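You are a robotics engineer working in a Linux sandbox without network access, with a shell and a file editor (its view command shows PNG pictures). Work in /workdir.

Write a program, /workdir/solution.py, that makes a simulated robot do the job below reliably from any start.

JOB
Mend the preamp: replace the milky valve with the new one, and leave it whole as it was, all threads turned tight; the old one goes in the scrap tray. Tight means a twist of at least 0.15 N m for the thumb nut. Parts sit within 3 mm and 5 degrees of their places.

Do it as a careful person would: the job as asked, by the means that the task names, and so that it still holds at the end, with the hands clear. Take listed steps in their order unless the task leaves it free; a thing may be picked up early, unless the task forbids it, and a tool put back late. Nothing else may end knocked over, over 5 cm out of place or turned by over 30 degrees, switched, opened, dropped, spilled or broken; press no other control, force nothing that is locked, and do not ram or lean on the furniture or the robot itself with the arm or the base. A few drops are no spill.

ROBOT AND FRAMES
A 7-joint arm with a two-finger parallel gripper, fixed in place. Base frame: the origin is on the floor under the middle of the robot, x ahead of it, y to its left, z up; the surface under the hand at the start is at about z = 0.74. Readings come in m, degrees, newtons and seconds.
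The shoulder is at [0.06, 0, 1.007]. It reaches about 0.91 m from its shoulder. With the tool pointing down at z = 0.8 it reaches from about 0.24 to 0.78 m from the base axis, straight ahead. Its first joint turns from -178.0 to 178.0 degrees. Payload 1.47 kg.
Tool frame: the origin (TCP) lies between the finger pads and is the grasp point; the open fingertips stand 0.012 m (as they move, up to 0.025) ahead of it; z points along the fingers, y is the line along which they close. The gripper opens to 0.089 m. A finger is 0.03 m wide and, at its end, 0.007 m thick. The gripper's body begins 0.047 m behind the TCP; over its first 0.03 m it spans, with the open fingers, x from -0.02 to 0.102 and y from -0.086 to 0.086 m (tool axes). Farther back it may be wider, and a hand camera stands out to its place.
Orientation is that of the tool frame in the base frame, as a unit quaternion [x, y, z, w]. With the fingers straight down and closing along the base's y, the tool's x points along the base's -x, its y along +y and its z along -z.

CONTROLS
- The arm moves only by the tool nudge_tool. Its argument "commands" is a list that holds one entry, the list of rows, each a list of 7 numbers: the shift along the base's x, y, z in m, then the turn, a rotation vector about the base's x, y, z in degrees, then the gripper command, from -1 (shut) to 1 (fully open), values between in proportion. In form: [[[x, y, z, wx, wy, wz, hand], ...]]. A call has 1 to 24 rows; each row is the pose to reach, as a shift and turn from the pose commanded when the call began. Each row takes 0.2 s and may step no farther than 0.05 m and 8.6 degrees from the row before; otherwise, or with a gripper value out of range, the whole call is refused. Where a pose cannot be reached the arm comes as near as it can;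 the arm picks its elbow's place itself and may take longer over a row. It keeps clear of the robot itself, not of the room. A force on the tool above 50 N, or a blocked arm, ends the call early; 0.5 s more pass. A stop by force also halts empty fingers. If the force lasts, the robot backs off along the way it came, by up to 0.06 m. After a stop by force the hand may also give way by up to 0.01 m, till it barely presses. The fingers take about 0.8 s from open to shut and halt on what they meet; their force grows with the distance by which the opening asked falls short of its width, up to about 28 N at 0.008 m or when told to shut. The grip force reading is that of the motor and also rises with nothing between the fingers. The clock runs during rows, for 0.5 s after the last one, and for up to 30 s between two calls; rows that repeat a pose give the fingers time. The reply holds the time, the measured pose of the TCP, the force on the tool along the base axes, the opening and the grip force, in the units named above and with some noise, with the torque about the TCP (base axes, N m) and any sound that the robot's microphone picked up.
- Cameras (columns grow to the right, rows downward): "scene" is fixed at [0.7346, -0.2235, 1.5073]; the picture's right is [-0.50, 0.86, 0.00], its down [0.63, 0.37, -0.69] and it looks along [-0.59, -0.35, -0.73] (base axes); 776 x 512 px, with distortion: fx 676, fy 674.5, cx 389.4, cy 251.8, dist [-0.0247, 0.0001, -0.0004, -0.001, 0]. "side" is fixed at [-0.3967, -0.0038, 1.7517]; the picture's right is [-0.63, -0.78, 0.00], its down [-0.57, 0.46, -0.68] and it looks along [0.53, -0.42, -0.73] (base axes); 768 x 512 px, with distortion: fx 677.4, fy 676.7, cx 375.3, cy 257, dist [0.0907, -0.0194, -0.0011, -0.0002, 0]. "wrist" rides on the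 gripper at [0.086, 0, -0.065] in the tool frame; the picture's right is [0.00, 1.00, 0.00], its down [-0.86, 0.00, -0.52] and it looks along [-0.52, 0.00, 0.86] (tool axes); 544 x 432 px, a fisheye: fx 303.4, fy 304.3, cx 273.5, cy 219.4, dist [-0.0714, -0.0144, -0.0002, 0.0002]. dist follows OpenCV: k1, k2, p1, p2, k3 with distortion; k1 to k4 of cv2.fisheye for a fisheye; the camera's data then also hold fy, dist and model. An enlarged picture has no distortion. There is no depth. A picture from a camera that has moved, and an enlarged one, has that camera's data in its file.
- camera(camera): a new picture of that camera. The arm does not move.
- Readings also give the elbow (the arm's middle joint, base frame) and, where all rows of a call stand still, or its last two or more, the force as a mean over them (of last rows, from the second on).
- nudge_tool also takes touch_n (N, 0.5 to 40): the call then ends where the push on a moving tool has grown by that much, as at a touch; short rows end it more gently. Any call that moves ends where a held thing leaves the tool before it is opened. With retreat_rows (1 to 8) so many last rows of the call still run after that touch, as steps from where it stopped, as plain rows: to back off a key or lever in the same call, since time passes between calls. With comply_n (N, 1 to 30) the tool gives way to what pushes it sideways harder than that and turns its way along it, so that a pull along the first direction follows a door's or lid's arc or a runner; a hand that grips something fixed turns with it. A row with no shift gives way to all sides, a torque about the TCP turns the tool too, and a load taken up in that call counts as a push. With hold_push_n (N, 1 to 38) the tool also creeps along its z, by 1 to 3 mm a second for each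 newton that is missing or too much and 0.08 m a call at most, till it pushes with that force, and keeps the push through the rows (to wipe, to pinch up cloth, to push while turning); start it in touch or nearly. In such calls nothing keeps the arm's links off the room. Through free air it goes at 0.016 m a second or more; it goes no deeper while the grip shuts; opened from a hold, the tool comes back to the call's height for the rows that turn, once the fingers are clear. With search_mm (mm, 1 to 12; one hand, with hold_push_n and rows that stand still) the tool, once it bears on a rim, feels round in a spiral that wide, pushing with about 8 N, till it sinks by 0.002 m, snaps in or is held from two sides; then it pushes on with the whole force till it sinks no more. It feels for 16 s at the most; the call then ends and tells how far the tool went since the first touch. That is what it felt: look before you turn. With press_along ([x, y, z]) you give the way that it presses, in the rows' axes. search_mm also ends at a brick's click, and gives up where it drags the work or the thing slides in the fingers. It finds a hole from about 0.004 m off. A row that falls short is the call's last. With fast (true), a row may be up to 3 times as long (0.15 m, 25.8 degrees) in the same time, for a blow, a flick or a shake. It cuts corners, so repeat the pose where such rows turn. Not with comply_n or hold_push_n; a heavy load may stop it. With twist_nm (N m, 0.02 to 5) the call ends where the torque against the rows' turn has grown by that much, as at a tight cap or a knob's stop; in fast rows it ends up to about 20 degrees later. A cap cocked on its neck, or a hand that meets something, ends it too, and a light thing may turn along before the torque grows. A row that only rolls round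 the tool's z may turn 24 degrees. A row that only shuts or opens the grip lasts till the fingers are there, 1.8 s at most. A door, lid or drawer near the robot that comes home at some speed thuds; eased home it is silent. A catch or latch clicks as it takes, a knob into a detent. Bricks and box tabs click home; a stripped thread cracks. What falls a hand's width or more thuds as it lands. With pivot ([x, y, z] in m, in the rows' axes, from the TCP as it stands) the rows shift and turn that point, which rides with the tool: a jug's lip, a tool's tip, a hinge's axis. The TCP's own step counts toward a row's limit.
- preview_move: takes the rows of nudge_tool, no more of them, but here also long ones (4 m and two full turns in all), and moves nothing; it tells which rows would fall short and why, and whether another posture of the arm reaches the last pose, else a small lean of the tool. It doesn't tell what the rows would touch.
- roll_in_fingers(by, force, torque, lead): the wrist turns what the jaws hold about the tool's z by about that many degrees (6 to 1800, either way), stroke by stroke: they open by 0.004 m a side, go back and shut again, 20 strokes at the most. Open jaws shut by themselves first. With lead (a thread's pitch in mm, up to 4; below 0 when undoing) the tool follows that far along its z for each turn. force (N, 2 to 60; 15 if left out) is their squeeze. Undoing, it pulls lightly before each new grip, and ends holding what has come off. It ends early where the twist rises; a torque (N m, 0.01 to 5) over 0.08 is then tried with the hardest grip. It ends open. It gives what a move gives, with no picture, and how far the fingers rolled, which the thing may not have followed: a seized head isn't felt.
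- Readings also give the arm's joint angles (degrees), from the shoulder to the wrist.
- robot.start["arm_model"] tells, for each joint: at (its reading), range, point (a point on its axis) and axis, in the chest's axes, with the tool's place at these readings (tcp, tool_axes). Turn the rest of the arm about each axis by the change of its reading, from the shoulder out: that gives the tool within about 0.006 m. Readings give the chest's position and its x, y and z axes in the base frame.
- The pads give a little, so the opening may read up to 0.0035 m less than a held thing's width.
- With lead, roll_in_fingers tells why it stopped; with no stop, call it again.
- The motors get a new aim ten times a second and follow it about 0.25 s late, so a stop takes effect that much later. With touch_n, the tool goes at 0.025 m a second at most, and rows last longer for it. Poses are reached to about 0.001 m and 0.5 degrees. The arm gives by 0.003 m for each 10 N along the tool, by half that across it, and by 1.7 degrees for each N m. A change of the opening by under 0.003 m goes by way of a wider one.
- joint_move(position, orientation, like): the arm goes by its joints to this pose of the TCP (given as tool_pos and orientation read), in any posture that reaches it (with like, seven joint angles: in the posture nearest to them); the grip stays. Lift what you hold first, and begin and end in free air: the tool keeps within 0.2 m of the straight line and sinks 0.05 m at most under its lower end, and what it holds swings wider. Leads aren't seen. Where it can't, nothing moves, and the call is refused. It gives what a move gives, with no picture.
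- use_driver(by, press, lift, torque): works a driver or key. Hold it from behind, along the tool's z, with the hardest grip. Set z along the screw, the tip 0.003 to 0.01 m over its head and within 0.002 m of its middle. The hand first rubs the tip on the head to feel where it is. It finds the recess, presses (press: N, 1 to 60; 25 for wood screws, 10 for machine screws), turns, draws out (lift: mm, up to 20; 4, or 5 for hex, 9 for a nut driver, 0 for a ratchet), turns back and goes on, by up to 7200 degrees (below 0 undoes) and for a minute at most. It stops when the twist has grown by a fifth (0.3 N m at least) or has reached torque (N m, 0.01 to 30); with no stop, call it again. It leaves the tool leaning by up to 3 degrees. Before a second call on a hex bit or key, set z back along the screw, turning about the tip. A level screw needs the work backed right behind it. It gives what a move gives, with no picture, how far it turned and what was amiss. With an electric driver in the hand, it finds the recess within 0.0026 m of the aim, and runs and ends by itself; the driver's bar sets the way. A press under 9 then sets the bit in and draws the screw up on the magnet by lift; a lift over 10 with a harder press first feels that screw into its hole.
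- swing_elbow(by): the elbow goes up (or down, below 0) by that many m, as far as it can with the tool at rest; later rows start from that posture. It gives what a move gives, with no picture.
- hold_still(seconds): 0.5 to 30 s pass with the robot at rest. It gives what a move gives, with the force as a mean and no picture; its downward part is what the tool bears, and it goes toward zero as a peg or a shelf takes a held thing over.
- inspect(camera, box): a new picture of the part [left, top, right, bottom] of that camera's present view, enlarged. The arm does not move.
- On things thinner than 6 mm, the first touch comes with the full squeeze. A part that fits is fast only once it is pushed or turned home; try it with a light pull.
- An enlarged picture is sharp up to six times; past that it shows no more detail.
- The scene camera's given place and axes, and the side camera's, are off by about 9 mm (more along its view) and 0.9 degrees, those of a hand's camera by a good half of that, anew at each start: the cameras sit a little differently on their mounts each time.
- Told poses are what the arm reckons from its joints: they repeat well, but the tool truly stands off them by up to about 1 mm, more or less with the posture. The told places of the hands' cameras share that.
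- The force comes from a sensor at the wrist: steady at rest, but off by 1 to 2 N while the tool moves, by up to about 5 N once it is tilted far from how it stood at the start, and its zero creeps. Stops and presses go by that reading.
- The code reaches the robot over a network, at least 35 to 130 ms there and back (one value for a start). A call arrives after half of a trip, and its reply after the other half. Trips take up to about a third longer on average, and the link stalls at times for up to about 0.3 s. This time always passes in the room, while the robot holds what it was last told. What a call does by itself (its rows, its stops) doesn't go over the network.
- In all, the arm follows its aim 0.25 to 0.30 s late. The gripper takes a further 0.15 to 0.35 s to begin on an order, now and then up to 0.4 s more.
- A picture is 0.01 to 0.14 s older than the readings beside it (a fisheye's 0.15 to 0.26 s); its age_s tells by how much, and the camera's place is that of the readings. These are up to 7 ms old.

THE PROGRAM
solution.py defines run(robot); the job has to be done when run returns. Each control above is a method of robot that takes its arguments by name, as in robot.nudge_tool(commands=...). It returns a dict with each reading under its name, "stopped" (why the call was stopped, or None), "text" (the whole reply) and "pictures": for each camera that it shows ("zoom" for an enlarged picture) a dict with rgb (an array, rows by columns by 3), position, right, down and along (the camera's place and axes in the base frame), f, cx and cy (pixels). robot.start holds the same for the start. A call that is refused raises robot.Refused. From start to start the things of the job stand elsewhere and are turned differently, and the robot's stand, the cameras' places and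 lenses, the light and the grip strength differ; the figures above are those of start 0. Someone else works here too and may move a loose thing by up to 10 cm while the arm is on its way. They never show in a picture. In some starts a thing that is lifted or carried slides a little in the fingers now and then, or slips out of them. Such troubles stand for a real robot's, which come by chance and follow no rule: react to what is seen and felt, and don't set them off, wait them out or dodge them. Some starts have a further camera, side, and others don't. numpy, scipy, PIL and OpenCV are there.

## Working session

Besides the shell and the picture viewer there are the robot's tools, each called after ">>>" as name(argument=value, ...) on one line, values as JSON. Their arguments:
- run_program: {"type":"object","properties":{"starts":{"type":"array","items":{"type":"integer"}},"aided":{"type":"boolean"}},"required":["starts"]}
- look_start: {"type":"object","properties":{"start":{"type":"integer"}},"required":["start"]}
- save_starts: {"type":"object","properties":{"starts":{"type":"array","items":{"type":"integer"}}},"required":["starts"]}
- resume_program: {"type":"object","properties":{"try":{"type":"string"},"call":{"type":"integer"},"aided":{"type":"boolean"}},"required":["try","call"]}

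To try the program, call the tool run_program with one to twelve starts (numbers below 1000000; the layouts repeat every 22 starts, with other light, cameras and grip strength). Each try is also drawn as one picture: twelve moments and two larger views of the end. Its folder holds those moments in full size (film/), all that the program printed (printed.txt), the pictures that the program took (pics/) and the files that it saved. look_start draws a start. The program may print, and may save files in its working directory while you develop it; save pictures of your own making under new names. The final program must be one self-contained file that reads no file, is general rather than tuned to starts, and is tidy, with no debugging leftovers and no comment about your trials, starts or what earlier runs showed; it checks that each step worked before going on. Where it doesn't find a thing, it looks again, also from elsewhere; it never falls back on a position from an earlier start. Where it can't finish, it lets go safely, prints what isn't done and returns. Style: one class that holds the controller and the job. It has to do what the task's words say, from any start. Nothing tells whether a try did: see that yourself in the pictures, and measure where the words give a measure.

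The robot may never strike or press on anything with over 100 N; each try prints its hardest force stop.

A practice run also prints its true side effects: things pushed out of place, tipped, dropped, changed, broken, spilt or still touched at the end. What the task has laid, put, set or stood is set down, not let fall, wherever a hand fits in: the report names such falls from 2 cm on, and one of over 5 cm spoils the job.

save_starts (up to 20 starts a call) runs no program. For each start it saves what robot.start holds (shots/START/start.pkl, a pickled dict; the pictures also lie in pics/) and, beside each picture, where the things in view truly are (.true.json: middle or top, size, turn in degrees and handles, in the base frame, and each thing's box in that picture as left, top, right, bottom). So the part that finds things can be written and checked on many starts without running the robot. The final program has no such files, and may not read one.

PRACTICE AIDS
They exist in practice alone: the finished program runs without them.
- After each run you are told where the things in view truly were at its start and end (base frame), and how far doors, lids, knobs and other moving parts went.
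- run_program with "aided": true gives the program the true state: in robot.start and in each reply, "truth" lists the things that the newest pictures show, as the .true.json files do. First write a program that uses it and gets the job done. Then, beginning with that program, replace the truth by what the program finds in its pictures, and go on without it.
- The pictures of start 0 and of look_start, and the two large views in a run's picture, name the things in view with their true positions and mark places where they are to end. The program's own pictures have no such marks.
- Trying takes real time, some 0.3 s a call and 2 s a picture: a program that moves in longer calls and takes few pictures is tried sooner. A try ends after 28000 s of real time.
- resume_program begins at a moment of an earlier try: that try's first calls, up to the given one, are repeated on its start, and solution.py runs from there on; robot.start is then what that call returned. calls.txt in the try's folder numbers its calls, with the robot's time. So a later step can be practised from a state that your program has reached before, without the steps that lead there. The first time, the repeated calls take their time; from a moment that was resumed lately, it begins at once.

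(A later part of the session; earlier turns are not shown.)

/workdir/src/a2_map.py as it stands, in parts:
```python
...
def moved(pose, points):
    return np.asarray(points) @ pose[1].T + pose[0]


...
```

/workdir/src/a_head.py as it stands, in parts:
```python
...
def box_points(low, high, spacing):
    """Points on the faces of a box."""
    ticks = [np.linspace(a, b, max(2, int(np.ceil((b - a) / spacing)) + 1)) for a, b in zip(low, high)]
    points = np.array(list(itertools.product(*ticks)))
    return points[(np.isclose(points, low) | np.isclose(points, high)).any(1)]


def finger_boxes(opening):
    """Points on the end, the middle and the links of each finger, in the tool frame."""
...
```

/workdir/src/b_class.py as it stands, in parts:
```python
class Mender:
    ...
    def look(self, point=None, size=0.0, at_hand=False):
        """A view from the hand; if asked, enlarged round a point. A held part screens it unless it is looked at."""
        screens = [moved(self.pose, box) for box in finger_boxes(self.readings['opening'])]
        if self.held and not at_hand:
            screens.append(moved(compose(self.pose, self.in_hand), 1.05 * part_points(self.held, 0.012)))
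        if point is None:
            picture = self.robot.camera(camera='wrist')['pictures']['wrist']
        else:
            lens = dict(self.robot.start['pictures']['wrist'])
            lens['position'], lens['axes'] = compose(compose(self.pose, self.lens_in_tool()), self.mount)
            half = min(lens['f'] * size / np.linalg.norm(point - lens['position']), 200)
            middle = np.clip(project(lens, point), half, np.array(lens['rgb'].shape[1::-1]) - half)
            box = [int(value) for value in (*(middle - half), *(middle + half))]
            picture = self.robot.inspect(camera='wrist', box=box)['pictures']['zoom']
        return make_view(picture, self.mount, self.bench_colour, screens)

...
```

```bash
        for name in list(self.loose):
            self.loose[name] = self.pick_out(volume, name)
        known = np.zeros(volume['solid'].shape[1:], bool)
        for name, pose in self.parts().items():
            known[cells(self.preamp, moved(pose, part_points(name, 0.003)))] = True
        known = ndimage.binary_dilation(ndimage.binary_fill_holes(known), iterations=3)
        heights = relief(volume, known)
        self.chart = self.preamp, heights, (heights == BENCH) & (volume['wood'][0] > 0.6) & ~known
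        self.fields = {}

    def pick_out(self, volume, name):
        """The likeliest place of a loose part in a scan, or None."""
        last, found = self.loose[name], []
        taken = [place for other, place in self.mistakes if other == name]
        taken += [self.loose[other][0] for other in NUTS if name in NUTS and other != name and self.loose.get(other)]
        for score, pose in candidates(volume, name, BENCH, 12):
            x, y = moved(pose, ('valve' in name) * VALVE_LENGTH / 2 * UP)[:2]
            pose = compose(self.preamp, pose)
            if (abs(x) > 0.1 or abs(y - 0.024) > 0.065) and all(np.linalg.norm(pose[0] - place) > 0.015 for place in taken):
                distance = np.hypot(x, y) / 2 if last is None else np.linalg.norm((pose[0] - last[0])[:2])
                found.append((score - distance, score, pose))
        found = [entry for entry in found if entry[1] > 0.3]
        if not found:
            return None
        pose = max(found, key=lambda entry: entry[0])[2]
        if name == 'guard' and last is not None and pose[1][:, 0] @ last[1][:, 0] < 0:
            return pose[0], pose[1] @ turn('z', 180)
        return pose

    def locate(self, name, views, reach=0.012):
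        """Finds the exact pose of a loose part near where it is thought to rest."""
        pose = self.loose[name]
        middle = moved(pose, ('valve' in name) * 0.047 * UP), np.eye(3)
        lying = lean(pose[1]) > 45
        spread = reach / 2, reach / 2, 0.0005, 0, 0, 8 * (lying or name in ('guard', 'tray'))
        guesses = [pose] + lying * [compose((middle[0], turn('z', 180)), compose(invert(middle), pose))]
        found, quality = max((fit_part(views, name, guess, middle, spread, (reach, reach / 2, 0.003, 0.002, 0.0012))
                              for guess in guesses), key=lambda fit: fit[1])
        if quality < 0.4:
            self.mistakes.append((name, pose[0]))
        require(quality >= 0.4, f'the {name} is not where it was thought to be')
        self.loose[name] = found
        return found

    def check_hand(self):
        """Measures how the held part sits in the fingers; returns the view."""
        name, pose = self.held, compose(self.pose, self.in_hand)
        if name == 'guard':
            view, spread = self.look(at_hand=True), (0.005, 0.0003, 0.003, 0.3, 4, 0.5)
        elif name in NUTS:
            view, spread = self.look(pose[0], 0.025, True), (0.002, 0.0002, 0.0007, 0, 1, 0)
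        else:
            view, spread = self.look(moved(pose, 0.025 * UP), 0.04, True), (0.002, 0.0002, 0.002, 0.3, 3, 0)
        reaches = (0.012,) * (name == 'guard') + (0.006, 0.003, 0.0015, 0.0008)
        found, quality = fit_part([view], 'held valve' if 'valve' in name else name, pose, self.pose, spread, reaches)
        if quality > 0.35:
            self.in_hand = compose(invert(self.pose), found)
        return view

    # Planning

    def seat(self, name):
        return compose(self.preamp, self.seats[name])

    def parts(self):
        """The poses of all parts that are known and not in the hand."""
        parts = {'preamp': self.preamp, **{name: self.seat(name) for name in sorted(self.fitted)}, **self.loose}
        return {name: pose for name, pose in parts.items() if pose is not None}

    def obstacles(self, without=None):
        """The distances to the nearest thing on the bench, and over the bench to the end of its bare part."""
        parts = {name: pose for name, pose in self.parts().items() if name != without}
        key = tuple((name, *np.round(pose[0] / CELL)) for name, pose in parts.items())
        if key not in self.fields:
            frame, heights, bare = self.chart
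            heights = heights.copy()
            for name, pose in parts.items():
                points = moved(pose, part_points(name, 0.0025))
                np.maximum.at(heights, cells(frame, points), points[:, 2])
            levels = BENCH + CELL * np.arange(1, 90)
            self.fields = {key: (ndimage.distance_transform_edt(levels[:, None, None] > heights + CELL / 2) * CELL,
                                 ndimage.distance_transform_edt(np.pad(bare & (heights == BENCH), 1))[1:-1, 1:-1] * CELL)}
        return self.fields[key]

    def room(self, poses, points, without=None):
        """For each pose, how far the points that ride with it stay from the things on the bench."""
        if self.chart is None:
            return np.ones(len(poses))
        field = self.obstacles(without)[0]
        cloud = np.array([moved(pose, points) for pose in poses])
        levels = np.clip(np.round((cloud[..., 2] - BENCH) / CELL).astype(int) - 1, 0, len(field) - 1)
        return field[(levels, *cells(self.chart[0], cloud))].min(1)

    def room_for_hand(self, poses, name):
        """The room round the hand at each pose, with its fingers off a part; -1 where it cannot get down there."""
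        points = hand_points(width_of(name) + 0.02)
        room = self.room(poses, points, name)
        room[[moved(pose, points)[:, 2].min() < BENCH + 0.001 for pose in poses]] = -1
        positions, rotations = map(np.array, zip(*poses))
        for lift in (0, HOVER):
            distance, bend, roll = arm_posture(positions + lift * UP, rotations)
            room[(distance > WRIST_REACH) | (distance < 0.25) | (bend < 20) | (np.abs(roll) > ROLL_LIMIT)] = -1
        return room

    def choose_grasp(self, name, pose, merit=lambda grasp, pitch: -abs(pitch) / 60):
        """The grasp with the best merit and room, out of those that have room enough."""
        options = grasps(name, pose)
        room = self.room_for_hand([grasp for grasp, _ in options], name)
        scores = [merit(grasp, pitch) + min(space, 0.025) / 0.025 - abs(arm_posture(*grasp)[2] - self.roll) / 1500
                  + self.chance.uniform(0, 0.02) if space >= 0.004 else -99
                  for (grasp, pitch), space in zip(options, room)]
        require(max(scores) > -99, f'there is no room to grip the {name}')
        return options[int(np.argmax(scores))][0]

    def choose_place(self, points, rotation, merit):
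        """The pose on one of some points, in any yaw, with the best merit for the held part and room for the hand."""
        options = [resting_pose(self.held, turn('z', yaw) @ rotation, point) for yaw in range(0, 360, 15) for point in points]
        scores = merit(options)
        best = np.argsort(-scores)[:1200]
        tools = [self.tool_for(options[index]) for index in best]
        room = self.room_for_hand(tools, self.held)
        rolls = arm_posture(*map(np.array, zip(*tools)))[2]
        scores = (scores[best] + np.minimum(room, 0.04) / 0.04 - np.abs(rolls - self.roll) / 1000
                  - ramp(np.abs(rolls), 130, 200) - 99 * (room < 0.004))
        require(scores.max() > -50, f'there is no room to put the {self.held} down')
        return options[best[scores.argmax()]]

    def free_place(self, rotation):
        """A pose for the held part on bare bench: near by, but well away from other things."""
        frame, spare = self.chart[0], self.obstacles()[1]
        points = plane(frame[0], bearing(frame[1][:, 0]), (-0.3, -0.3), (0.3, 0.16), 0.02, BENCH).reshape(-1, 3)
        points = points[spare[cells(frame, points)] > 0.025]
        require(len(points), 'there is no bare place on the bench')
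        shape, wanted = part_points(self.held, 0.02), 0.1 if 'valve' in self.held else 0.05

        def merit(poses):
            cloud = np.array([moved(pose, shape) for pose in poses])
            space, middle = spare[cells(frame, cloud)].min(1), cloud.mean(1)
            scores = (2 * np.minimum(space, wanted) / wanted - 99 * (space < 0.012)
                      - np.linalg.norm((middle - self.pose[0])[:, :2], axis=1)
                      - 3 * ramp(np.abs(np.linalg.norm((middle - SHOULDER)[:, :2], axis=1) - 0.46), 0.1, 0.25))
            if self.loose.get('new valve'):
                scores -= ramp(np.linalg.norm(cloud - self.loose['new valve'][0], axis=2).min(1), 0.16, 0.05)
            return scores + self.chance.uniform(0, 0.03, len(poses))

        return self.choose_place(points, rotation, merit)

    def tool_for(self, pose):
        """The tool pose that puts the held part in a pose."""
        return compose(pose, invert(self.in_hand))

    # Handling

    def grip(self, name, pose):
        """Shuts the fingers on a part that is in a pose."""
        self.set_fingers(0)
        require(abs(self.readings['opening'] - width_of(name)) < 0.005, f'the fingers missed the {name}')
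        position, rotation = compose(invert(self.pose), pose)
        self.held, self.in_hand = name, (position * [1, 0, 1], rotation)
        self.fitted.discard(name)
        self.loose.pop(name, None)

    def release(self):
        """Notes that the held part is loose where it is; returns its name."""
        name, self.held = self.held, None
        self.loose[name] = compose(self.pose, self.in_hand)
        return name

    def let_go(self):
        """Opens the fingers little by little, so that they flick nothing, and draws them up and away."""
        name = self.release()
        for gap in (-0.0037, -0.0002, 0.0038, 0.016) if 'valve' in name else (0.003, 0.016):
            self.set_fingers(width_of(name) + gap)
        self.move(raised(self.pose, HOVER), 0.02)

    def reach_down(self, grasp):
        self.move(raised(grasp, 0.04))
        for _ in range(2):
            self.move(grasp, 0.02, touch_n=5)
            if self.pose[0][2] < grasp[0][2] + 0.002:
                return
        raise RuntimeError('the fingers met something on their way down')

    def pick_up(self, name, grasp=None):
        """Takes a loose part, after a last look at it."""
        pose = self.loose[name]
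        require(pose, f'the {name} was not found')
        grasp = grasp or self.choose_grasp(name, pose)
        self.opening = width_of(name) + 0.02
        self.travel(raised(grasp, HOVER))
        found = self.locate(name, [self.look()])
        self.reach_down(compose(found, compose(invert(pose), grasp)))
        self.grip(name, found)
        self.move(raised(self.pose, 0.02), 0.01)

    def lower(self, target, force):
        """Lowers the held part toward a pose till it bears; returns how far above the pose that is."""
        for _ in range(3):
            self.move(self.tool_for(raised(target, -0.005)), 0.0015, touch_n=force)
            gap = self.gap_to(target)
            if gap < 0.002 or self.push > force / 2:
                break
        return gap

    def gap_to(self, target):
        return compose(self.pose, self.in_hand)[0][2] - target[0][2]

    def set_down(self, target):
        """Sets the held part down gently and lets go of it."""
        self.travel(self.tool_for(raised(target, 0.035)))
        self.check_hand()
        self.move(self.tool_for(raised(target, 0.02)))
        self.move(self.tool_for(raised(target, 0.006)), 0.005, touch_n=4)
        require(self.lower(target, 3) < 0.005, f'the {self.held} met something on its way down')
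        name = self.held
        self.let_go()
        self.loose[name] = np.array([*self.loose[name][0][:2], target[0][2]]), target[1]

    def park(self):
        """Puts the held part on a free place of the bench: upright, if the hand can do that."""
        rotation = compose(self.pose, self.in_hand)[1]
        if lean(upright(rotation) @ self.in_hand[1].T @ FINGERS_DOWN) < 65:
            rotation = upright(rotation)
        self.set_down(self.free_place(rotation))

    def over_seat(self, name):
        """Goes down round a fitted part with open fingers, after a look that the preamp has not moved."""
        grasp = self.choose_grasp(name, self.seat(name))
        self.opening = width_of(name) + (0.012 if name in NUTS else 0.02)
        self.travel(raised(grasp, HOVER))
        self.confirm_preamp(self.look())
        self.reach_down(grasp)

    def wind_back(self, name, roll, height):
        """Opens the fingers round a nut and turns the wrist back for the next stroke."""
        self.opening = width_of(name) + 0.01
        self.nudge([(np.array([*self.seat(name)[0][:2], height]) - self.pose[0], 0 * UP)])
        self.twist(self.roll - roll)
        self.set_fingers(0)
        require(abs(self.readings['opening'] - width_of(name)) < 0.004, f'the fingers missed the {name}')

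    def seat_held(self, target, force, miss):
        """Brings the held part down on its seat; where it stops by more than miss too high, feels for the way in."""
        gap = self.lower(target, force)
        if gap > miss:
            self.nudge([(0 * UP, 0 * UP)] * 2, hold_push_n=force, search_mm=4)
            gap = self.gap_to(target)
        return gap

    # The job

    def find_things(self):
        self.rise()
        self.set_fingers(FULL_OPENING)
        self.find_preamp()
        self.survey()

    def take_off_nut(self, name):
        if name not in self.fitted:
            return
        self.over_seat(name)
        height = self.pose[0][2]
        for _ in range(14):
            self.wind_back(name, STROKE / 2, height)
            self.twist(STROKE, THREAD_PITCH * STROKE / 360, pull=0.0025)
            height += THREAD_PITCH * STROKE / 360
            if self.push > -2.5:
                break
        require(self.push > -2.5, f'the {name} does not come off')
        self.grip(name, raised(self.seat(name), self.pose[0][2] - NUT_GRIP - self.seat(name)[0][2]))
        self.move(raised(self.pose, 0.015), 0.005)
        self.park()

    def take_off_guard(self):
        if 'guard' not in self.fitted:
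            return
        self.over_seat('guard')
        self.grip('guard', self.seat('guard'))
        require(not self.move(raised(self.pose, 0.02), 0.004, touch_n=12), 'the guard is caught')
        self.move(raised(self.pose, 0.05), 0.015)
        self.park()

    def find_milky_valve(self):
        """Tells the valves apart by their domes, and keeps the milky one's seat for the new one."""
        names, views = ('good valve', 'old valve'), []
        for heading in (50, 130):
            self.face(moved(self.preamp, [0, 0, CHASSIS_TOP + 0.07]), bearing(self.preamp[1][:, 0]) + heading)
            views.append(self.look())
        self.confirm_preamp(views[-1])
        dome = template('old valve')[0][-1][1]
        good, old = (np.nanmean(seen(views, 'light', moved(self.seat(name), dome))) for name in names)
        require(abs(good - old) > 0.5, 'neither valve looks milky')
        if good > old:
            self.seats.update(zip(names, (self.seats['old valve'], self.seats['good valve'])))
        self.seats['new valve'] = self.seats['old valve']

    def pull_valve(self, name):
        self.grip(name, self.seat(name))
        require(not self.move(raised(self.pose, 0.02), 0.003, touch_n=20), f'the {name} is stuck')

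    def in_tray(self):
        """Whether the old valve rests inside the tray's rim."""
        if not (self.loose.get('old valve') and self.loose['tray']):
            return False
        ends = moved(compose(invert(self.loose['tray']), self.loose['old valve']), [0.01 * UP, 0.07 * UP])
        return (np.abs(ends[:, :2]) < TRAY_HALF).all()

    def see_tray(self):
        require(self.loose['tray'], 'the tray was not found')
        self.face(self.loose['tray'][0], heading_of(self.pose[1]), 0.18)
        return self.locate('tray', [self.look()])

    def scrap_old_valve(self):
        name = 'old valve'
        if not self.in_tray():
            tray = self.see_tray()
            if name in self.fitted:
                self.over_seat(name)
                self.pull_valve(name)
            else:
                self.examine(name)
                self.pick_up(name)
            rotation = compose(self.pose, self.in_hand)[1]
            shape = part_points(name, 0.012)
            target = self.choose_place([tray[0] + 0.004 * UP], upright(rotation) if lean(rotation) < 45 else rotation,
                                       lambda poses: np.minimum(self.room(poses, shape), 0.012) / 0.004)
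            self.travel(self.tool_for(raised(target, 0.06)))
            found = self.locate('tray', [self.look()])
            self.set_down((target[0] + found[0] - tray[0], target[1]))
        self.see_tray()
        self.locate(name, [self.look()])
        require(self.in_tray(), 'the old valve is not in the tray')

    def examine(self, name):
        """Goes round a loose valve till its pose is sure; tells whether its stripe was seen."""
        require(self.loose[name], f'the {name} was not found')
        views, start = [], np.clip(self.roll, -135, 135)
        rolls = sorted((-135, -45, 45, 135), key=lambda roll: abs(roll - start))
        for roll in rolls:
            middle = moved(self.loose[name], 0.04 * UP)
            self.face(middle, 180 + bearing(middle - SHOULDER) - roll)
            views.append(self.look(middle, 0.07))
            if len(views) > 1:
                pose = self.locate(name, views)
                if name == 'old valve' or lean(pose[1]) > 45:
                    return False
                pose = with_stripe(views, pose)
                if pose:
                    self.loose[name] = pose
                    return True
        return False

    def suits_socket(self, grasp, pose):
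        """How well a grasp of the new valve clears its neighbours in the socket and shows its stripe, 0 to 1."""
        tool = compose(self.seat('new valve'), compose(invert(pose), grasp))
        heading = wrap(heading_of(tool[1]) - bearing(self.preamp[1][:, 0]))
        distance, _, roll = arm_posture(*tool)
        fits = lean(tool[1] @ FINGERS_DOWN) < 5 and abs(roll) < ROLL_LIMIT and distance < WRIST_REACH
        return fits * ramp(abs(abs(heading - 90) - 51), 11, 3)

    def fetch_new_valve(self):
        """Takes the new valve so that it can go straight into its socket, standing it elsewhere first if need be."""
        name = 'new valve'
        for _ in range(4):
            striped = self.examine(name)
            pose = self.loose[name]
            if lean(pose[1]) > 45:
                grasp = self.choose_grasp(name, pose, lambda grasp, pitch: -abs(pitch - 50) / 40)
            else:
                grasp = self.choose_grasp(name, pose, lambda grasp, pitch: (
                    striped * 1.5 * np.sqrt(self.suits_socket(grasp, pose)) - abs(pitch) / 60))
            self.pick_up(name, grasp)
            if striped and self.suits_socket(grasp, pose) > 0:
                return
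            self.park()
        raise RuntimeError('the new valve cannot be gripped for its socket')

    def insert_new_valve(self):
        name = 'new valve'
        target = self.seat(name)
        self.travel(self.tool_for(raised(target, 0.06)))
        view = self.look()
        self.confirm_preamp(view)
        socket = raised(target, SOCKET_TOP - CHASSIS_TOP)
        found, quality = fit_part([self.look(socket[0], 0.03)], 'socket', socket, socket,
                                  (0.001, 0.001, 0, 0, 0, 0), (0.003, 0.0015, 0.001, 0.0006))
        if quality > 0.5:
            target = target[0] + found[0] - socket[0], target[1]
        view = self.check_hand()
        striped = with_stripe([view], compose(self.pose, self.in_hand))
        if striped:
            self.in_hand = compose(invert(self.pose), striped)
        self.move(self.tool_for(raised(target, 0.04)))
        self.move(self.tool_for(raised(target, 0.018)), 0.01, touch_n=5)
        gap = self.seat_held(target, 10, 0.006)
        if gap < 0.006 and self.readings.get('heard') != 'snap':
            gap = self.lower(target, 15)
        require(gap < 0.004, 'the new valve does not go into its socket')
        self.let_go()
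        self.note_fitted(name)

    def note_fitted(self, name):
        del self.loose[name]
        self.fitted.add(name)

    def new_valve_sits_right(self):
        """Looks from the front whether the stripe is over the socket's mark."""
        seat = self.seat('new valve')
        base = moved(seat, 0.022 * UP)
        self.face(base, bearing(self.preamp[1][:, 0]) + 90)
        found = with_stripe([self.look(base, 0.035)], seat)
        return bool(found) and abs(wrap(bearing(found[1][:, 0]) - bearing(seat[1][:, 0]))) < 3.5

    def fit_new_valve(self):
        name = 'new valve'
        for _ in range(3):
            if name in self.fitted:
                if self.new_valve_sits_right():
                    return
                seat = self.seat(name)
                grasp = self.choose_grasp(name, seat, lambda grasp, pitch: 3 * self.suits_socket(grasp, seat))
                self.opening = width_of(name) + 0.016
                self.travel(raised(grasp, HOVER))
                self.reach_down(grasp)
                self.pull_valve(name)
            else:
                self.fetch_new_valve()
            self.insert_new_valve()
        raise RuntimeError('the stripe of the new valve is not over the mark')

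    def refit_guard(self):
        name = 'guard'
        target = self.seat(name)
        if name not in self.fitted:
            self.face(moved(self.preamp, CHASSIS_TOP * UP), heading_of(self.pose[1]), 0.2)
            self.confirm_preamp(self.look())
            self.pick_up(name)
            self.travel(self.tool_for(raised(target, 0.08)))
            self.check_hand()
            self.move(self.tool_for(raised(target, 0.07)))
            self.move(self.tool_for(raised(target, 0.014)), 0.01, touch_n=5)
            require(self.lower(target, 5) < 0.009, 'the guard does not go over the studs')
            self.let_go()
            self.note_fitted(name)
        found, quality = fit_part([self.look()], name, target, target, (0.002, 0.002, 0.004, 2, 2, 1),
                                  (0.006, 0.003, 0.002, 0.001))
        corners = part_points(name, 1.0)
        if quality < 0.4 or np.linalg.norm(moved(found, corners) - moved(target, corners), axis=1).max() > 0.004:
            self.fitted.remove(name)
            self.loose[name] = found
            raise RuntimeError('the guard is not home')

    def torque(self):
        """The twist against the hand about the vertical, as a mean of some readings."""
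        values = []
        for _ in range(3):
            self.shift(0)
            values.append(self.readings['moment'][2])
        return np.mean(values)

    def start_nut(self, name):
        """Takes a nut and puts it on the end of its stud."""
        self.face(self.seat(name)[0], heading_of(self.pose[1]), 0.1)
        self.confirm_preamp(self.look())
        self.pick_up(name)
        position = self.seat(name)[0] + 0.006 * UP
        tool = tool_down(180 + bearing(position - SHOULDER) + 100)
        self.travel(self.tool_for((position + 0.025 * UP, tool @ self.in_hand[1])))
        self.check_hand()
        target = position, tool @ self.in_hand[1]
        self.move(self.tool_for(raised(target, 0.009)))
        require(self.seat_held(target, 5, 0.003) < 0.003, f'the {name} does not go on its stud')
        self.note_fitted(self.release())

    def refit_nut(self, name):
        if name in self.fitted:
            self.over_seat(name)
        else:
            self.start_nut(name)
        height = self.pose[0][2]
        for _ in range(14):
            self.wind_back(name, -STROKE / 2, height)
            stopped = self.twist(-STROKE, -THREAD_PITCH * STROKE / 360, twist_nm=0.1)
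            height = max(min(height, self.pose[0][2]), self.seat(name)[0][2] + NUT_GRIP)
            if stopped and self.tighten(name, height):
                break
        else:
            raise RuntimeError(f'the {name} does not get tight')
        self.set_fingers(width_of(name) + 0.014)
        self.move(raised(self.pose, HOVER), 0.02)

    def tighten(self, name, height):
        """Turns a nut on in small steps while the twist grows; tells whether it got tight."""
        self.wind_back(name, min(self.roll, 60) - 10, height)
        zero, twists = self.torque(), [0.0]
        for _ in range(12):
            self.twist(-5)
            twists.append(self.torque() - zero)
            if twists[-1] >= WELL_TIGHT or len(twists) > 5 and twists[-1] < twists[-4] + 0.02:
                break
        return np.mean(twists[-2:]) >= TIGHT + 0.02

    def recover(self):
        """Gets back to an empty hand and a fresh map after a setback."""
        if self.held:
            self.move(raised(self.pose, HOVER), 0.015)
            self.park()
        self.set_fingers(max(self.readings['opening'] + 0.012, 0.04) if self.opening == 0 else self.opening)
        self.rise()
        self.set_fingers(FULL_OPENING)
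        if self.chart:
            self.survey()

    def attempt(self, step, *arguments, tries=6):
        """Runs a step till it works, recovering between the tries; tells whether it did."""
        for number in range(tries):
            try:
                if number:
                    self.recover()
                step(*arguments)
                return True
            except (RuntimeError, self.robot.Refused) as setback:
                print(f'Setback: {setback}.')
        return False

    def stand_clear(self):
        if self.held:
            self.park()
        self.rise()

    def run(self):
        steps = [('find the preamp', self.find_things),
                 *[(f'take off the {name}', self.take_off_nut, name) for name in NUTS],
                 ('take off the guard', self.take_off_guard),
                 ('find the milky valve', self.find_milky_valve),
                 ('put the milky valve in the scrap tray', self.scrap_old_valve),
                 ('fit the new valve', self.fit_new_valve),
                 ('refit the guard', self.refit_guard),
                 *[(f'refit and tighten the {name}', self.refit_nut, name) for name in NUTS]]
        while steps and self.attempt(*steps[0][1:]):
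            steps.pop(0)
        self.attempt(self.stand_clear, tries=2)
        print('Not done: ' + '; '.join(step[0] for step in steps) + '.' if steps else 'The preamp is mended.')


def run(robot):
    Mender(robot).run()
E
cat > src/z_dev.py <<'E'


# ---------------------------------------------------------------- development only
import pickle, time, traceback, functools
np.set_printoptions(suppress=True, linewidth=250, precision=4)
LOG = open('log.txt', 'w', buffering=1)
TRUE_NAME = {'old valve': 'milky valve', 'good valve': 'valve', 'guard': 'valve guard', 'tray': 'scrap tray', 'left nut': 'thumb nut', 'right nut': 'thumb nut'}
CENTRE = {'guard': -0.0245, 'left nut': -0.008, 'right nut': -0.008, 'tray': 0.014}
DEV = None
def log(*a): print(f"{DEV.readings.get('clock', 0):6.1f}", '  ' * DEV.depth, *a, file=LOG)
def mm(v): return '(' + ','.join(f'{x * 1e3:.1f}' for x in v) + ')'

class Spy:
    def __init__(s, robot): s.r = robot; s.start = robot.start; s.Refused = robot.Refused; s.truth = robot.start.get('truth', []); s.n = 0
    def __getattr__(s, name):
        def call(**kw):
            o = getattr(s.r, name)(**kw); s.n += 1
            if 'truth' in o: s.truth = o['truth']
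            extra = [l for l in o['text'].split('\n') if l and not l.startswith(('clock', 'tool_pos', 'orient', 'ft_f', 'mean f', 'moment', 'opening', 'grip_f', 'joint', 'elbow', 'chest'))]
            if name not in ('camera', 'inspect') and (extra or o['stopped']): log('!', s.n, {k: v for k, v in kw.items() if k.endswith(('_n', '_nm', '_mm'))}, 'z', o['tool_pos'][2], 'F', o['ft_force'], ' | '.join(extra)[:260])
            return o
        return call

class Dev(Mender):
    depth = 0; shots = 0
    def err(s, name, pose):
        if pose is None: return 'None'
        c = moved(pose, CENTRE.get(name, 0.0425) * UP); loc = moved(invert(s.preamp), c)
        ts = [t for t in s.robot.truth if t['name'] == TRUE_NAME.get(name, name) and 'centre' in t]
        o = f'at {mm(loc)} lean {lean(pose[1]):.1f}'
        if ts:
            t = min(ts, key=lambda t: np.linalg.norm(c - t['centre']))
            o += f" err {mm(c - t['centre'])} tilt {t['tilt']} yaw {wrap(bearing(pose[1][:, 0]) + 90 * ('valve' in name) - t['yaw']):.0f}"
        return o
    def look(s, *a, **k):
        v = Mender.look(s, *a, **k); s.shots += 1; v['n'] = s.shots
        if SAVE: pickle.dump(({k: x for k, x in v.items() if k in ('rgb', 'position', 'axes', 'f', 'fy', 'cx', 'cy', 'dist', 'model', 'bench')} | {'hidden': np.isnan(v['wood'])}, {k: x for k, x in s.readings.items() if k != 'pictures'}, s.robot.truth, s.preamp), open(f'v{s.shots:03d}.pkl', 'wb'))
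        return v
    def make_chart(s, views):
        Mender.make_chart(s, views)
        for n, p in s.loose.items(): log('chart', n, s.err(n, p))
        log('preamp', s.err('guard', s.seat('guard')), 'mount', mm(s.mount[0]))
        im = cv2.applyColorMap(np.clip((s.chart[1] - BENCH) / 0.29 * 255, 0, 255).astype(np.uint8), cv2.COLORMAP_TURBO); im[(s.chart[1] == BENCH) & ~s.chart[2]] = 128
        cv2.imwrite(f'map{s.shots:03d}.png', im[::-1])
    def fit_preamp(s, views, *a, **k):
        p, q = Mender.fit_preamp(s, views, *a, **k); log(f"fit_preamp v{views[-1]['n']} q{q:.2f} stray {s.strays(p) * 1e3:.1f}"); return p, q
    def locate(s, name, *a, **k):
        p = Mender.locate(s, name, *a, **k); log('located', name, s.err(name, p)); return p
    def check_hand(s):
        before = s.in_hand; v = Mender.check_hand(s)
        log('in hand', s.held, 'change', mm(s.in_hand[0] - before[0]), s.err(s.held, compose(s.pose, s.in_hand))); return v
    def lower(s, target, force):
        g = Mender.lower(s, target, force); log(f'lower gap {g * 1e3:.1f} push {s.push:.1f}'); return g
    def choose_grasp(s, name, pose, *a):
        g = Mender.choose_grasp(s, name, pose, *a)
        log(f'grasp {name} h {wrap(heading_of(g[1]) - bearing(s.preamp[1][:, 0])):.0f} lean {lean(g[1] @ FINGERS_DOWN):.0f} room {s.room_for_hand([g], name)[0] * 1e3:.0f} arm', np.round(arm_posture(*g), 2)); return g
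    def choose_place(s, *a):
        p = Mender.choose_place(s, *a); g = s.tool_for(p)
        log(f'place {s.held} {mm(moved(invert(s.preamp), p[0]))} h {wrap(heading_of(g[1]) - bearing(s.preamp[1][:, 0])):.0f} room {s.room_for_hand([g], s.held)[0] * 1e3:.0f} arm', np.round(arm_posture(*g), 2)); return p
    def twist(s, angle, *a, **k):
        r = Mender.twist(s, angle, *a, **k)
        if a: log(f"twist {angle:.0f} z {s.pose[0][2]:.4f} F {s.readings['ft_force']} push {s.push} M {s.readings['moment'][2]} j {s.readings['joint angles'][2]} {s.roll}")
        return r
    def torque(s):
        t = Mender.torque(s); log(f'torque {t:.3f} grip', s.readings['grip_force']); return t
    def attempt(s, step, *a, **k):
        @functools.wraps(step)
        def go(*a):
            log('==', step.__name__, *a, 'call', s.robot.n)
            try: step(*a)
            except Exception as e: log('SETBACK', repr(e), [f.name for f in traceback.extract_tb(e.__traceback__)][1:], 'call', s.robot.n, 'view', s.shots); raise
        return Mender.attempt(s, go, *a, **k) if s.readings['clock'] < LIMIT else False
    def recover(s):
        log('recover')
        require(s.readings['clock'] < LIMIT, 'out of development time')
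        try: Mender.recover(s)
        except Exception as e: log('SETBACK in recover', repr(e), [f.name for f in traceback.extract_tb(e.__traceback__)][1:], 'call', s.robot.n, 'view', s.shots); raise

_fit_part, _with_stripe = fit_part, with_stripe
def fit_part(views, name, pose, *a):
    p, q = _fit_part(views, name, pose, *a); log(f"fit {name} v{views[-1]['n']} q{q:.2f} moved {mm(p[0] - pose[0])}")
    if SAVE: pickle.dump((name, [v['n'] for v in views], pose, a, p, q), open(f"f{views[-1]['n']:03d}_{name.replace(' ', '')}.pkl", 'wb'))
    return p, q
def with_stripe(views, pose):
    p = _with_stripe(views, pose); log(f"stripe v{views[-1]['n']}", p and f'turn {wrap(bearing(p[1][:, 0]) - bearing(pose[1][:, 0])):.0f} ' + DEV.err('new valve', p)); return p

SAVE, LIMIT = True, 900
def run(robot):
    global DEV
    DEV = Dev(Spy(robot)); t = time.time()
    DEV.run(); print('clock', DEV.readings['clock'], 'real', round(time.time() - t), 'looks', DEV.shots)
E
cat > mk.sh <<'E'
#!/bin/bash
cd /workdir; cat src/a_head.py src/a2_map.py src/b_class.py > solution.py
for f in "$@"; do cat src/$f.py >> solution.py; done
python -m py_compile solution.py && (python -m pyflakes solution.py 2>/dev/null | head; wc -l solution.py)
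E
chmod +x mk.sh; ./mk.sh z_dev
cat > w/t12.py <<'E'
from dev import *
ims=[];nm=[]
for i,n in ((0,'o1'),(2,'w0'),(2,'h0b')):
    p,r,t=load(i,n); tool=(np.array(r['tool_pos']),Rotation.from_quat(r['orientation']).as_matrix()); c=pickle.load(open('w/cal.pkl','rb'))[i][6:]
    v=make_view(p,(c[:3],Rotation.from_rotvec(c[3:]).as_matrix()),None,[moved(tool,b) for b in finger_boxes(r['opening'])])
    im=np.clip(p['rgb']*1.5,0,255).astype(np.uint8); im[np.isnan(v['wood']),2]=160; ims.append(im); nm.append(n)
mont('w/m.png',ims,nm,3,544)
E
python w/t12.py
```

```text
1523 solution.py
(1632, 432)
```

View /workdir/w/m.png

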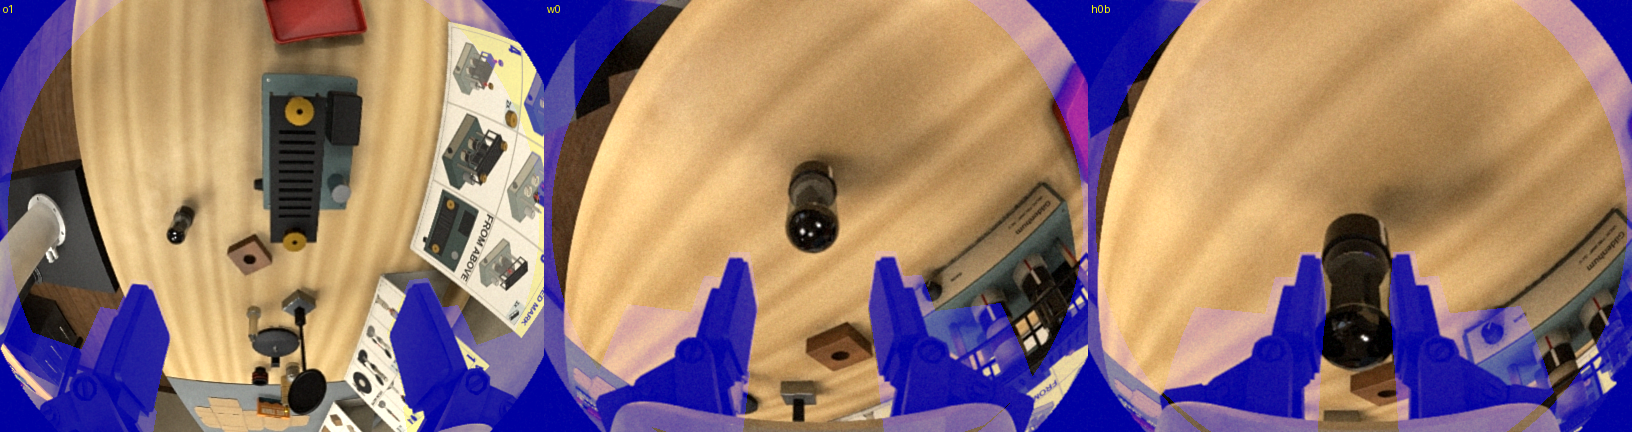

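```bash
cd /workdir && python - <<'E'
s=open('src/b_class.py').read()
s=s.replace("""        screens = [moved(self.pose, box) for box in finger_boxes(self.readings['opening'])]
""","""        palm = box_points((-0.02, -0.04, -0.048), (0.045, 0.04, -0.046), 0.02)
        screens = [moved(self.pose, box) for box in (palm, *finger_boxes(self.readings['opening']))]
""")
open('src/b_class.py','w').write(s)
E
sed -i 's/^SAVE, LIMIT = .*/SAVE, LIMIT = True, 450/' src/z_dev.py; ./mk.sh z_dev
```

```text
1524 solution.py
```

>>> run_program(starts=[0,1], aided=true)

```text
start 0: the program ran to its end; ended at 321 s after 183 calls; force stops 2, the hardest at 50 N; side effects: preamp was pushed out of place; picture: runs/012_start0/film.png
truly, at the start (base frame, m): valve guard middle [0.195, -0.506, 0.859], turned -180.0 degrees; thumb nut middle [0.263, -0.506, 0.892], turned -180.0 degrees; thumb nut middle [0.127, -0.506, 0.892], turned -180.0 degrees; valve middle [0.221, -0.506, 0.828], turned -180.0 degrees; new valve middle [0.077, -0.345, 0.782], turned 108.0 degrees; milky valve middle [0.169, -0.506, 0.828], turned -180.0 degrees; scrap tray top [0.385, -0.537, 0.744], turned -167.0 degrees
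truly, at the end (base frame, m): valve guard middle [0.34, -0.186, 0.856], turned -143.0 degrees; thumb nut middle [0.314, -0.388, 0.748], turned -104.0 degrees; thumb nut middle [0.283, -0.219, 0.896], turned 66.0 degrees; valve middle [0.376, -0.233, 0.828], turned 171.0 degrees; new valve middle [0.077, -0.345, 0.782], turned 108.0 degrees; milky valve middle [0.32, -0.221, 0.831], turned 174.0 degrees; scrap tray top [0.385, -0.537, 0.744], turned -167.0 degrees; pop shield middle [-0.13, -0.535, 0.869], turned -130.0 degrees; stand stem middle [-0.16, -0.445, 0.78], turned 180.0 degrees; shield holder middle [-0.13, -0.535, 0.752], turned -130.0 degrees; valve holder middle [-0.007, -0.445, 0.751], turned -149.0 degrees; stand base middle [-0.278, -0.49, 0.758], turned -180.0 degrees
truly, parts that move: red power switch turns from -14 (shut) to 14 (open) degrees: -14 at the start, -14 to -14 on the way, -14 at the end; desktop synth cutoff knob turns from -140 (shut) to 140 (open) degrees: 75 at the start, 75 to 75 on the way, 75 at the end; preamp gain knob turns from -140 (shut) to 140 (open) degrees: -140 at the start, -140 to -140 on the way, -140 at the end; desktop synth volume knob turns from -140 (shut) to 140 (open) degrees: -60 at the start, -60 to -60 on the way, -60 at the end
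Setback: the arm fell short.
Setback: the right nut slipped out of the fingers.
Setback: the arm met something.
Setback: the arm fell short.
Setback: the arm met something.
Setback: the arm fell short.
Setback: the guard slipped out of the fingers.
Setback: the preamp cannot be made out.
Not done: take off the guard; find the milky valve; put the milky valve in the scrap tray; fit the new valve; refit the guard; refit and tighten the left nut; refit and tighten the right nut.
clock 321.0 real 392 looks 39

start 1: the program ran to its end; ended at 310 s after 167 calls; force stops 5, the hardest at 57 N; side effects: preamp was pushed out of place; valve guard is still touched; valve blown does not stay where it was left; guard nut does not stay where it was left; picture: runs/012_start1/film.png
truly, at the start (base frame, m): valve guard middle [0.566, -0.291, 0.859], turned -135.0 degrees; thumb nut middle [0.614, -0.243, 0.892], turned -135.0 degrees; thumb nut middle [0.518, -0.339, 0.892], turned -135.0 degrees; valve middle [0.585, -0.272, 0.828], turned -135.0 degrees; new valve middle [0.43, -0.33, 0.755], turned 158.0 degrees; milky valve middle [0.548, -0.309, 0.828], turned -135.0 degrees; scrap tray top [0.716, -0.174, 0.744], turned -162.0 degrees; pop shield middle [0.357, -0.541, 0.869], turned -85.0 degrees; valve holder middle [0.431, -0.234, 0.751], turned -112.0 degrees; preamp gain knob middle [0.491, -0.306, 0.764], turned to -140.0 degrees (shut -140.0, open 140.0); valve preamp middle [0.583, -0.308, 0.817], turned -135.0 degrees; stand stem middle [0.272, -0.499, 0.78], turned -135.0 degrees; shield holder middle [0.357, -0.541, 0.752], turned -85.0 degrees
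truly, at the end (base frame, m): valve guard middle [0.445, -0.068, 0.94], turned -118.0 degrees; thumb nut middle [0.48, -0.005, 0.945], turned 38.0 degrees; thumb nut middle [0.547, -0.134, 0.748], turned -28.0 degrees; valve middle [0.463, -0.041, 0.875], turned -97.0 degrees; new valve middle [0.43, -0.33, 0.755], turned 158.0 degrees; milky valve middle [0.456, -0.093, 0.872], turned -97.0 degrees; scrap tray top [0.716, -0.174, 0.744], turned -162.0 degrees; valve preamp middle [0.481, -0.069, 0.859], turned -97.0 degrees; preamp gain knob middle [0.399, -0.12, 0.814], turned to -140.0 degrees (shut -140.0, open 140.0); valve holder middle [0.431, -0.234, 0.751], turned -112.0 degrees; scrap tray middle [0.716, -0.174, 0.754], turned -162.0 degrees; yellow synth lead middle [0.789, -0.081, 0.743]
truly, parts that move: preamp gain knob turns from -140 (shut) to 140 (open) degrees: -140 at the start, -140 to -140 on the way, -140 at the end; red power switch turns from -14 (shut) to 14 (open) degrees: -14 at the start, -14 to -14 on the way, -14 at the end; desktop synth cutoff knob turns from -140 (shut) to 140 (open) degrees: 75 at the start, 75 to 75 on the way, 75 at the end; desktop synth volume knob turns from -140 (shut) to 140 (open) degrees: -60 at the start, -60 to -60 on the way, -60 at the end
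Setback: the arm fell short.
Setback: the left nut slipped out of the fingers.
Setback: the arm fell short.
Setback: the arm met something.
Setback: the arm met something.
Setback: the arm fell short.
Setback: the arm met something.
Setback: the arm met something.
Setback: the arm met something.
Setback: the arm fell short.
Not done: take off the guard; find the milky valve; put the milky valve in the scrap tray; fit the new valve; refit the guard; refit and tighten the left nut; refit and tighten the right nut.
clock 310.3 real 395 looks 30
```

```bash
cd /workdir && head -60 runs/012_start0/log.txt | cut -c1-260; echo; head -30 runs/012_start1/log.txt | cut -c1-260
```

```text
   0.0  == find_things call 0
  32.9  fit_preamp v9 q0.28 stray 3.0
  32.9  fit_preamp v9 q0.79 stray 0.8
  46.2  fit_preamp v13 q0.78 stray 0.1
  46.2  chart tray at (-192.0,32.0,754.0) lean 0.0 err (1.5,-0.9,-0.0) tilt 0 yaw -3
  46.2  chart new valve at (120.0,-160.0,782.5) lean 0.0 err (-2.5,-0.9,0.5) tilt 0 yaw 162
  46.2  preamp at (0.0,0.0,859.5) lean 0.0 err (-0.5,0.1,0.5) tilt 0 yaw -0 mount (-2.7,-0.0,6.9)
  46.2  == take_off_nut left nut call 32
  46.2  grasp left nut h 4 lean 0 room 4 arm [  0.49  71.33 -72.18]
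  51.5  fit_preamp v14 q0.94 stray 0.5
  64.7  twist 324 z 0.9129 F [2.8, -0.2, -3.3] push -3.27 M 0.01 j -4.1 -159.5
  74.7  twist 324 z 0.9144 F [4.3, 0.1, -3.4] push -3.15 M 0.02 j -3.4 -162.2
  84.9  twist 324 z 0.9150 F [4.2, -0.9, -4.8] push -4.65 M -0.01 j -3.3 -162.4
  95.3  twist 324 z 0.9171 F [3.5, -0.1, -3.2] push -3.15 M -0.01 j -3.5 -161.6
 105.5  twist 324 z 0.9170 F [3.2, 0.1, -3.0] push -2.92 M 0.0 j -3.5 -162.3
 115.7  twist 324 z 0.9175 F [4.1, 0.4, -3.0] push -2.78 M -0.01 j -3.6 -161.9
 126.0  twist 324 z 0.9205 F [2.7, 1.4, -0.1] push -0.35 M 0.02 j -2.9 -161.9
 128.3  place left nut (-120.0,-120.0,756.0) h 62 room 49 arm [   0.39   43.64 -119.73]
 133.2  fit left nut v15 q1.00 moved (0.7,1.3,-0.3)
 133.2  in hand left nut change (1.5,-0.0,0.3) at (-120.5,-121.5,782.5) lean 0.3 err (1.1,1.7,1.5) tilt 0 yaw -106
 135.7  ! 74 {'touch_n': 3} z 0.7696 F [-0.1, 0.2, 0.5] stopped in row 5: the force on the tool changed by as much as was asked; the commanded pose now lies on the row's line, as far along as the tool got
 137.2  lower gap 1.8 push 0.5
 141.1  == take_off_nut right nut call 77
 141.1  grasp right nut h 40 lean 0 room 4 arm [   0.46   69.01 -122.51]
 146.0  fit_preamp v16 q0.86 stray 0.7
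 159.6  twist 324 z 0.9117 F [2.7, -1.0, -5.2] push -4.92 M -0.01 j -11.0 -161.3
 170.3  twist 324 z 0.9159 F [2.8, 0.1, -2.9] push -2.94 M -0.01 j -13.9 -162.4
 180.5  twist 324 z 0.9154 F [2.4, 0.2, -3.3] push -3.12 M 0.01 j -14.7 -162.0
 190.7  twist 324 z 0.9162 F [3.7, -2.3, -4.1] push -4.12 M -0.01 j -14.0 -161.8
 201.2  twist 324 z 0.9183 F [4.1, 1.9, -2.1] push -2.1 M 0.0 j -14.6 -161.8
 203.6  SETBACK RuntimeError('the arm fell short') ['take_off_nut', 'move', 'follow', 'require'] call 104 view 16
 203.6  recover
 203.6  ! 105 {} z 0.9646 F [0.1, 0.0, 1.0] stopped in row 4: the held thing left the tool; the commanded pose is now the measured one
 204.9  SETBACK in recover RuntimeError('the right nut slipped out of the fingers') ['recover', 'move', 'follow', 'nudge'] call 105 view 16
 204.9  recover
 237.2  fit_preamp v25 q0.64 stray 7.3
 237.2  fit_preamp v25 q0.75 stray 6.0
 252.6  fit_preamp v29 q0.75 stray 0.1
 252.6  chart tray at (-196.0,32.0,754.0) lean 0.0 err (-1.8,1.1,-0.0) tilt 0 yaw -3
 252.6  chart new valve at (112.0,-156.0,782.5) lean 0.0 err (-1.2,-1.9,0.5) tilt 0 yaw 162
 252.6  chart left nut at (-124.0,-116.0,748.0) lean 0.0 err (-2.3,0.3,-0.0) tilt 0 yaw -76
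 252.6  chart right nut at (-344.0,124.0,748.0) lean 0.0 err (217.0,-240.3,-0.0) tilt 0 yaw -76
 252.6  preamp at (0.0,0.0,859.5) lean 0.0 err (-0.7,-0.3,0.5) tilt 0 yaw -0 mount (-2.7,-0.0,6.9)
 252.6  == take_off_nut right nut call 139
 252.6  == take_off_guard call 139
 252.6  grasp guard h 0 lean 0 room 21 arm [  0.46  66.03 -75.62]
 257.2  fit_preamp v30 q0.92 stray 0.2
 266.2  place guard (-120.0,-220.0,789.0) h 15 room 47 arm [  0.3   43.03 -63.66]
 272.0  ! 150 {} z 0.905 F [-6.0, 3.5, -3.4] stops so far: 1, the hardest at 50 N | stopped in row 5: the force on the tool passed its limit at 50 N (the readings are from after the stop); the commanded pose is now the measured one
 273.4  SETBACK RuntimeError('the arm met something') ['take_off_guard', 'park', 'set_down', 'travel', 'move', 'follow', 'require'] call 150 view 30
 273.4  recover
 273.4  ! 151 {} z 0.9515 F [0.1, -0.1, -24.8] stops so far: 1, the hardest at 50 N
 275.9  SETBACK in recover RuntimeError('the arm fell short') ['recover', 'move', 'follow', 'require'] call 151 view 30
 275.9  recover
 275.9  ! 152 {} z 1.0106 F [-0.1, 0.1, -24.9] stops so far: 1, the hardest at 50 N
 277.6  place guard (-120.0,-240.0,789.0) h 14 room 61 arm [  0.29  42.46 -60.95]
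 277.6  ! 153 {} z 1.0113 F [0.3, -1.7, -21.2] stops so far: 1, the hardest at 50 N
 278.9  ! 154 {} z 0.9064 F [-5.6, 4.1, -2.6] stops so far: 2, the hardest at 50 N | stopped in row 6: the force on the tool passed its limit at 50 N (the readings are from after the stop); the commanded pose is now the measured one
 280.5  SETBACK in recover RuntimeError('the arm met something') ['recover', 'park', 'set_down', 'travel', 'move', 'follow', 'require'] call 154 view 30
 280.5  recover

   0.0  == find_things call 0
  34.5  fit_preamp v9 q0.14 stray 2.4
  34.5  fit_preamp v9 q0.77 stray 8.7
  47.9  fit_preamp v13 q0.76 stray 0.5
  47.9  chart tray at (-188.0,24.0,754.0) lean 0.0 err (0.9,-0.2,-0.0) tilt 0 yaw 177
  47.9  chart new valve at (136.1,-58.5,754.5) lean 91.5 err (-0.6,-15.0,-0.5) tilt 92 yaw 177
  47.9  preamp at (0.0,0.0,859.5) lean 0.0 err (1.0,0.9,0.5) tilt 0 yaw 0 mount (0.2,-1.1,15.8)
  47.9  == take_off_nut left nut call 32
  47.9  grasp left nut h -1 lean 0 room 4 arm [  0.55  77.02 -67.56]
  52.6  fit_preamp v14 q0.94 stray 0.4
  65.9  twist 324 z 0.9122 F [2.5, -3.6, -4.1] push -4.08 M 0.0 j 29.6 -156.4
  76.4  twist 324 z 0.9157 F [-0.3, -3.7, -5.0] push -3.37 M -0.02 j 30.3 -162.1
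  87.0  twist 324 z 0.9163 F [-0.3, -4.0, -3.3] push -3.35 M -0.03 j 29.9 -162.7
  97.7  twist 324 z 0.9170 F [3.8, -5.4, -2.9] push -3.09 M 0.02 j 29.4 -162.8
 108.5  twist 324 z 0.9183 F [2.0, -3.8, -3.2] push -3.2 M -0.01 j 29.2 -162.3
 119.1  twist 324 z 0.9183 F [2.5, -5.7, -1.9] push -2.09 M -0.02 j 28.6 -162.5
 121.5  SETBACK RuntimeError('the arm fell short') ['take_off_nut', 'move', 'follow', 'require'] call 63 view 14
 121.5  recover
 121.5  ! 64 {} z 0.9678 F [0.3, -0.9, 0.3] stopped in row 4: the held thing left the tool; the commanded pose is now the measured one
 122.8  SETBACK in recover RuntimeError('the left nut slipped out of the fingers') ['recover', 'move', 'follow', 'nudge'] call 64 view 14
 122.8  recover
 154.8  fit_preamp v23 q0.74 stray 8.7
 154.8  fit_preamp v23 q0.75 stray 6.4
 170.3  fit_preamp v27 q0.71 stray 0.1
 170.3  chart tray at (-184.0,32.0,754.0) lean 0.0 err (3.0,2.5,-0.0) tilt 0 yaw 178
 170.3  chart new valve at (140.1,-58.5,754.5) lean 91.5 err (-0.7,-12.8,-0.5) tilt 92 yaw 178
 170.3  chart left nut at (-328.0,128.0,748.0) lean 0.0 err (272.9,100.0,-148.0) tilt 0 yaw -137
 170.3  preamp at (0.0,0.0,859.5) lean 0.0 err (0.5,0.8,0.5) tilt 0 yaw 0 mount (0.2,-1.1,15.8)
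 170.3  == take_off_nut left nut call 98
 170.3  == take_off_nut right nut call 98
```

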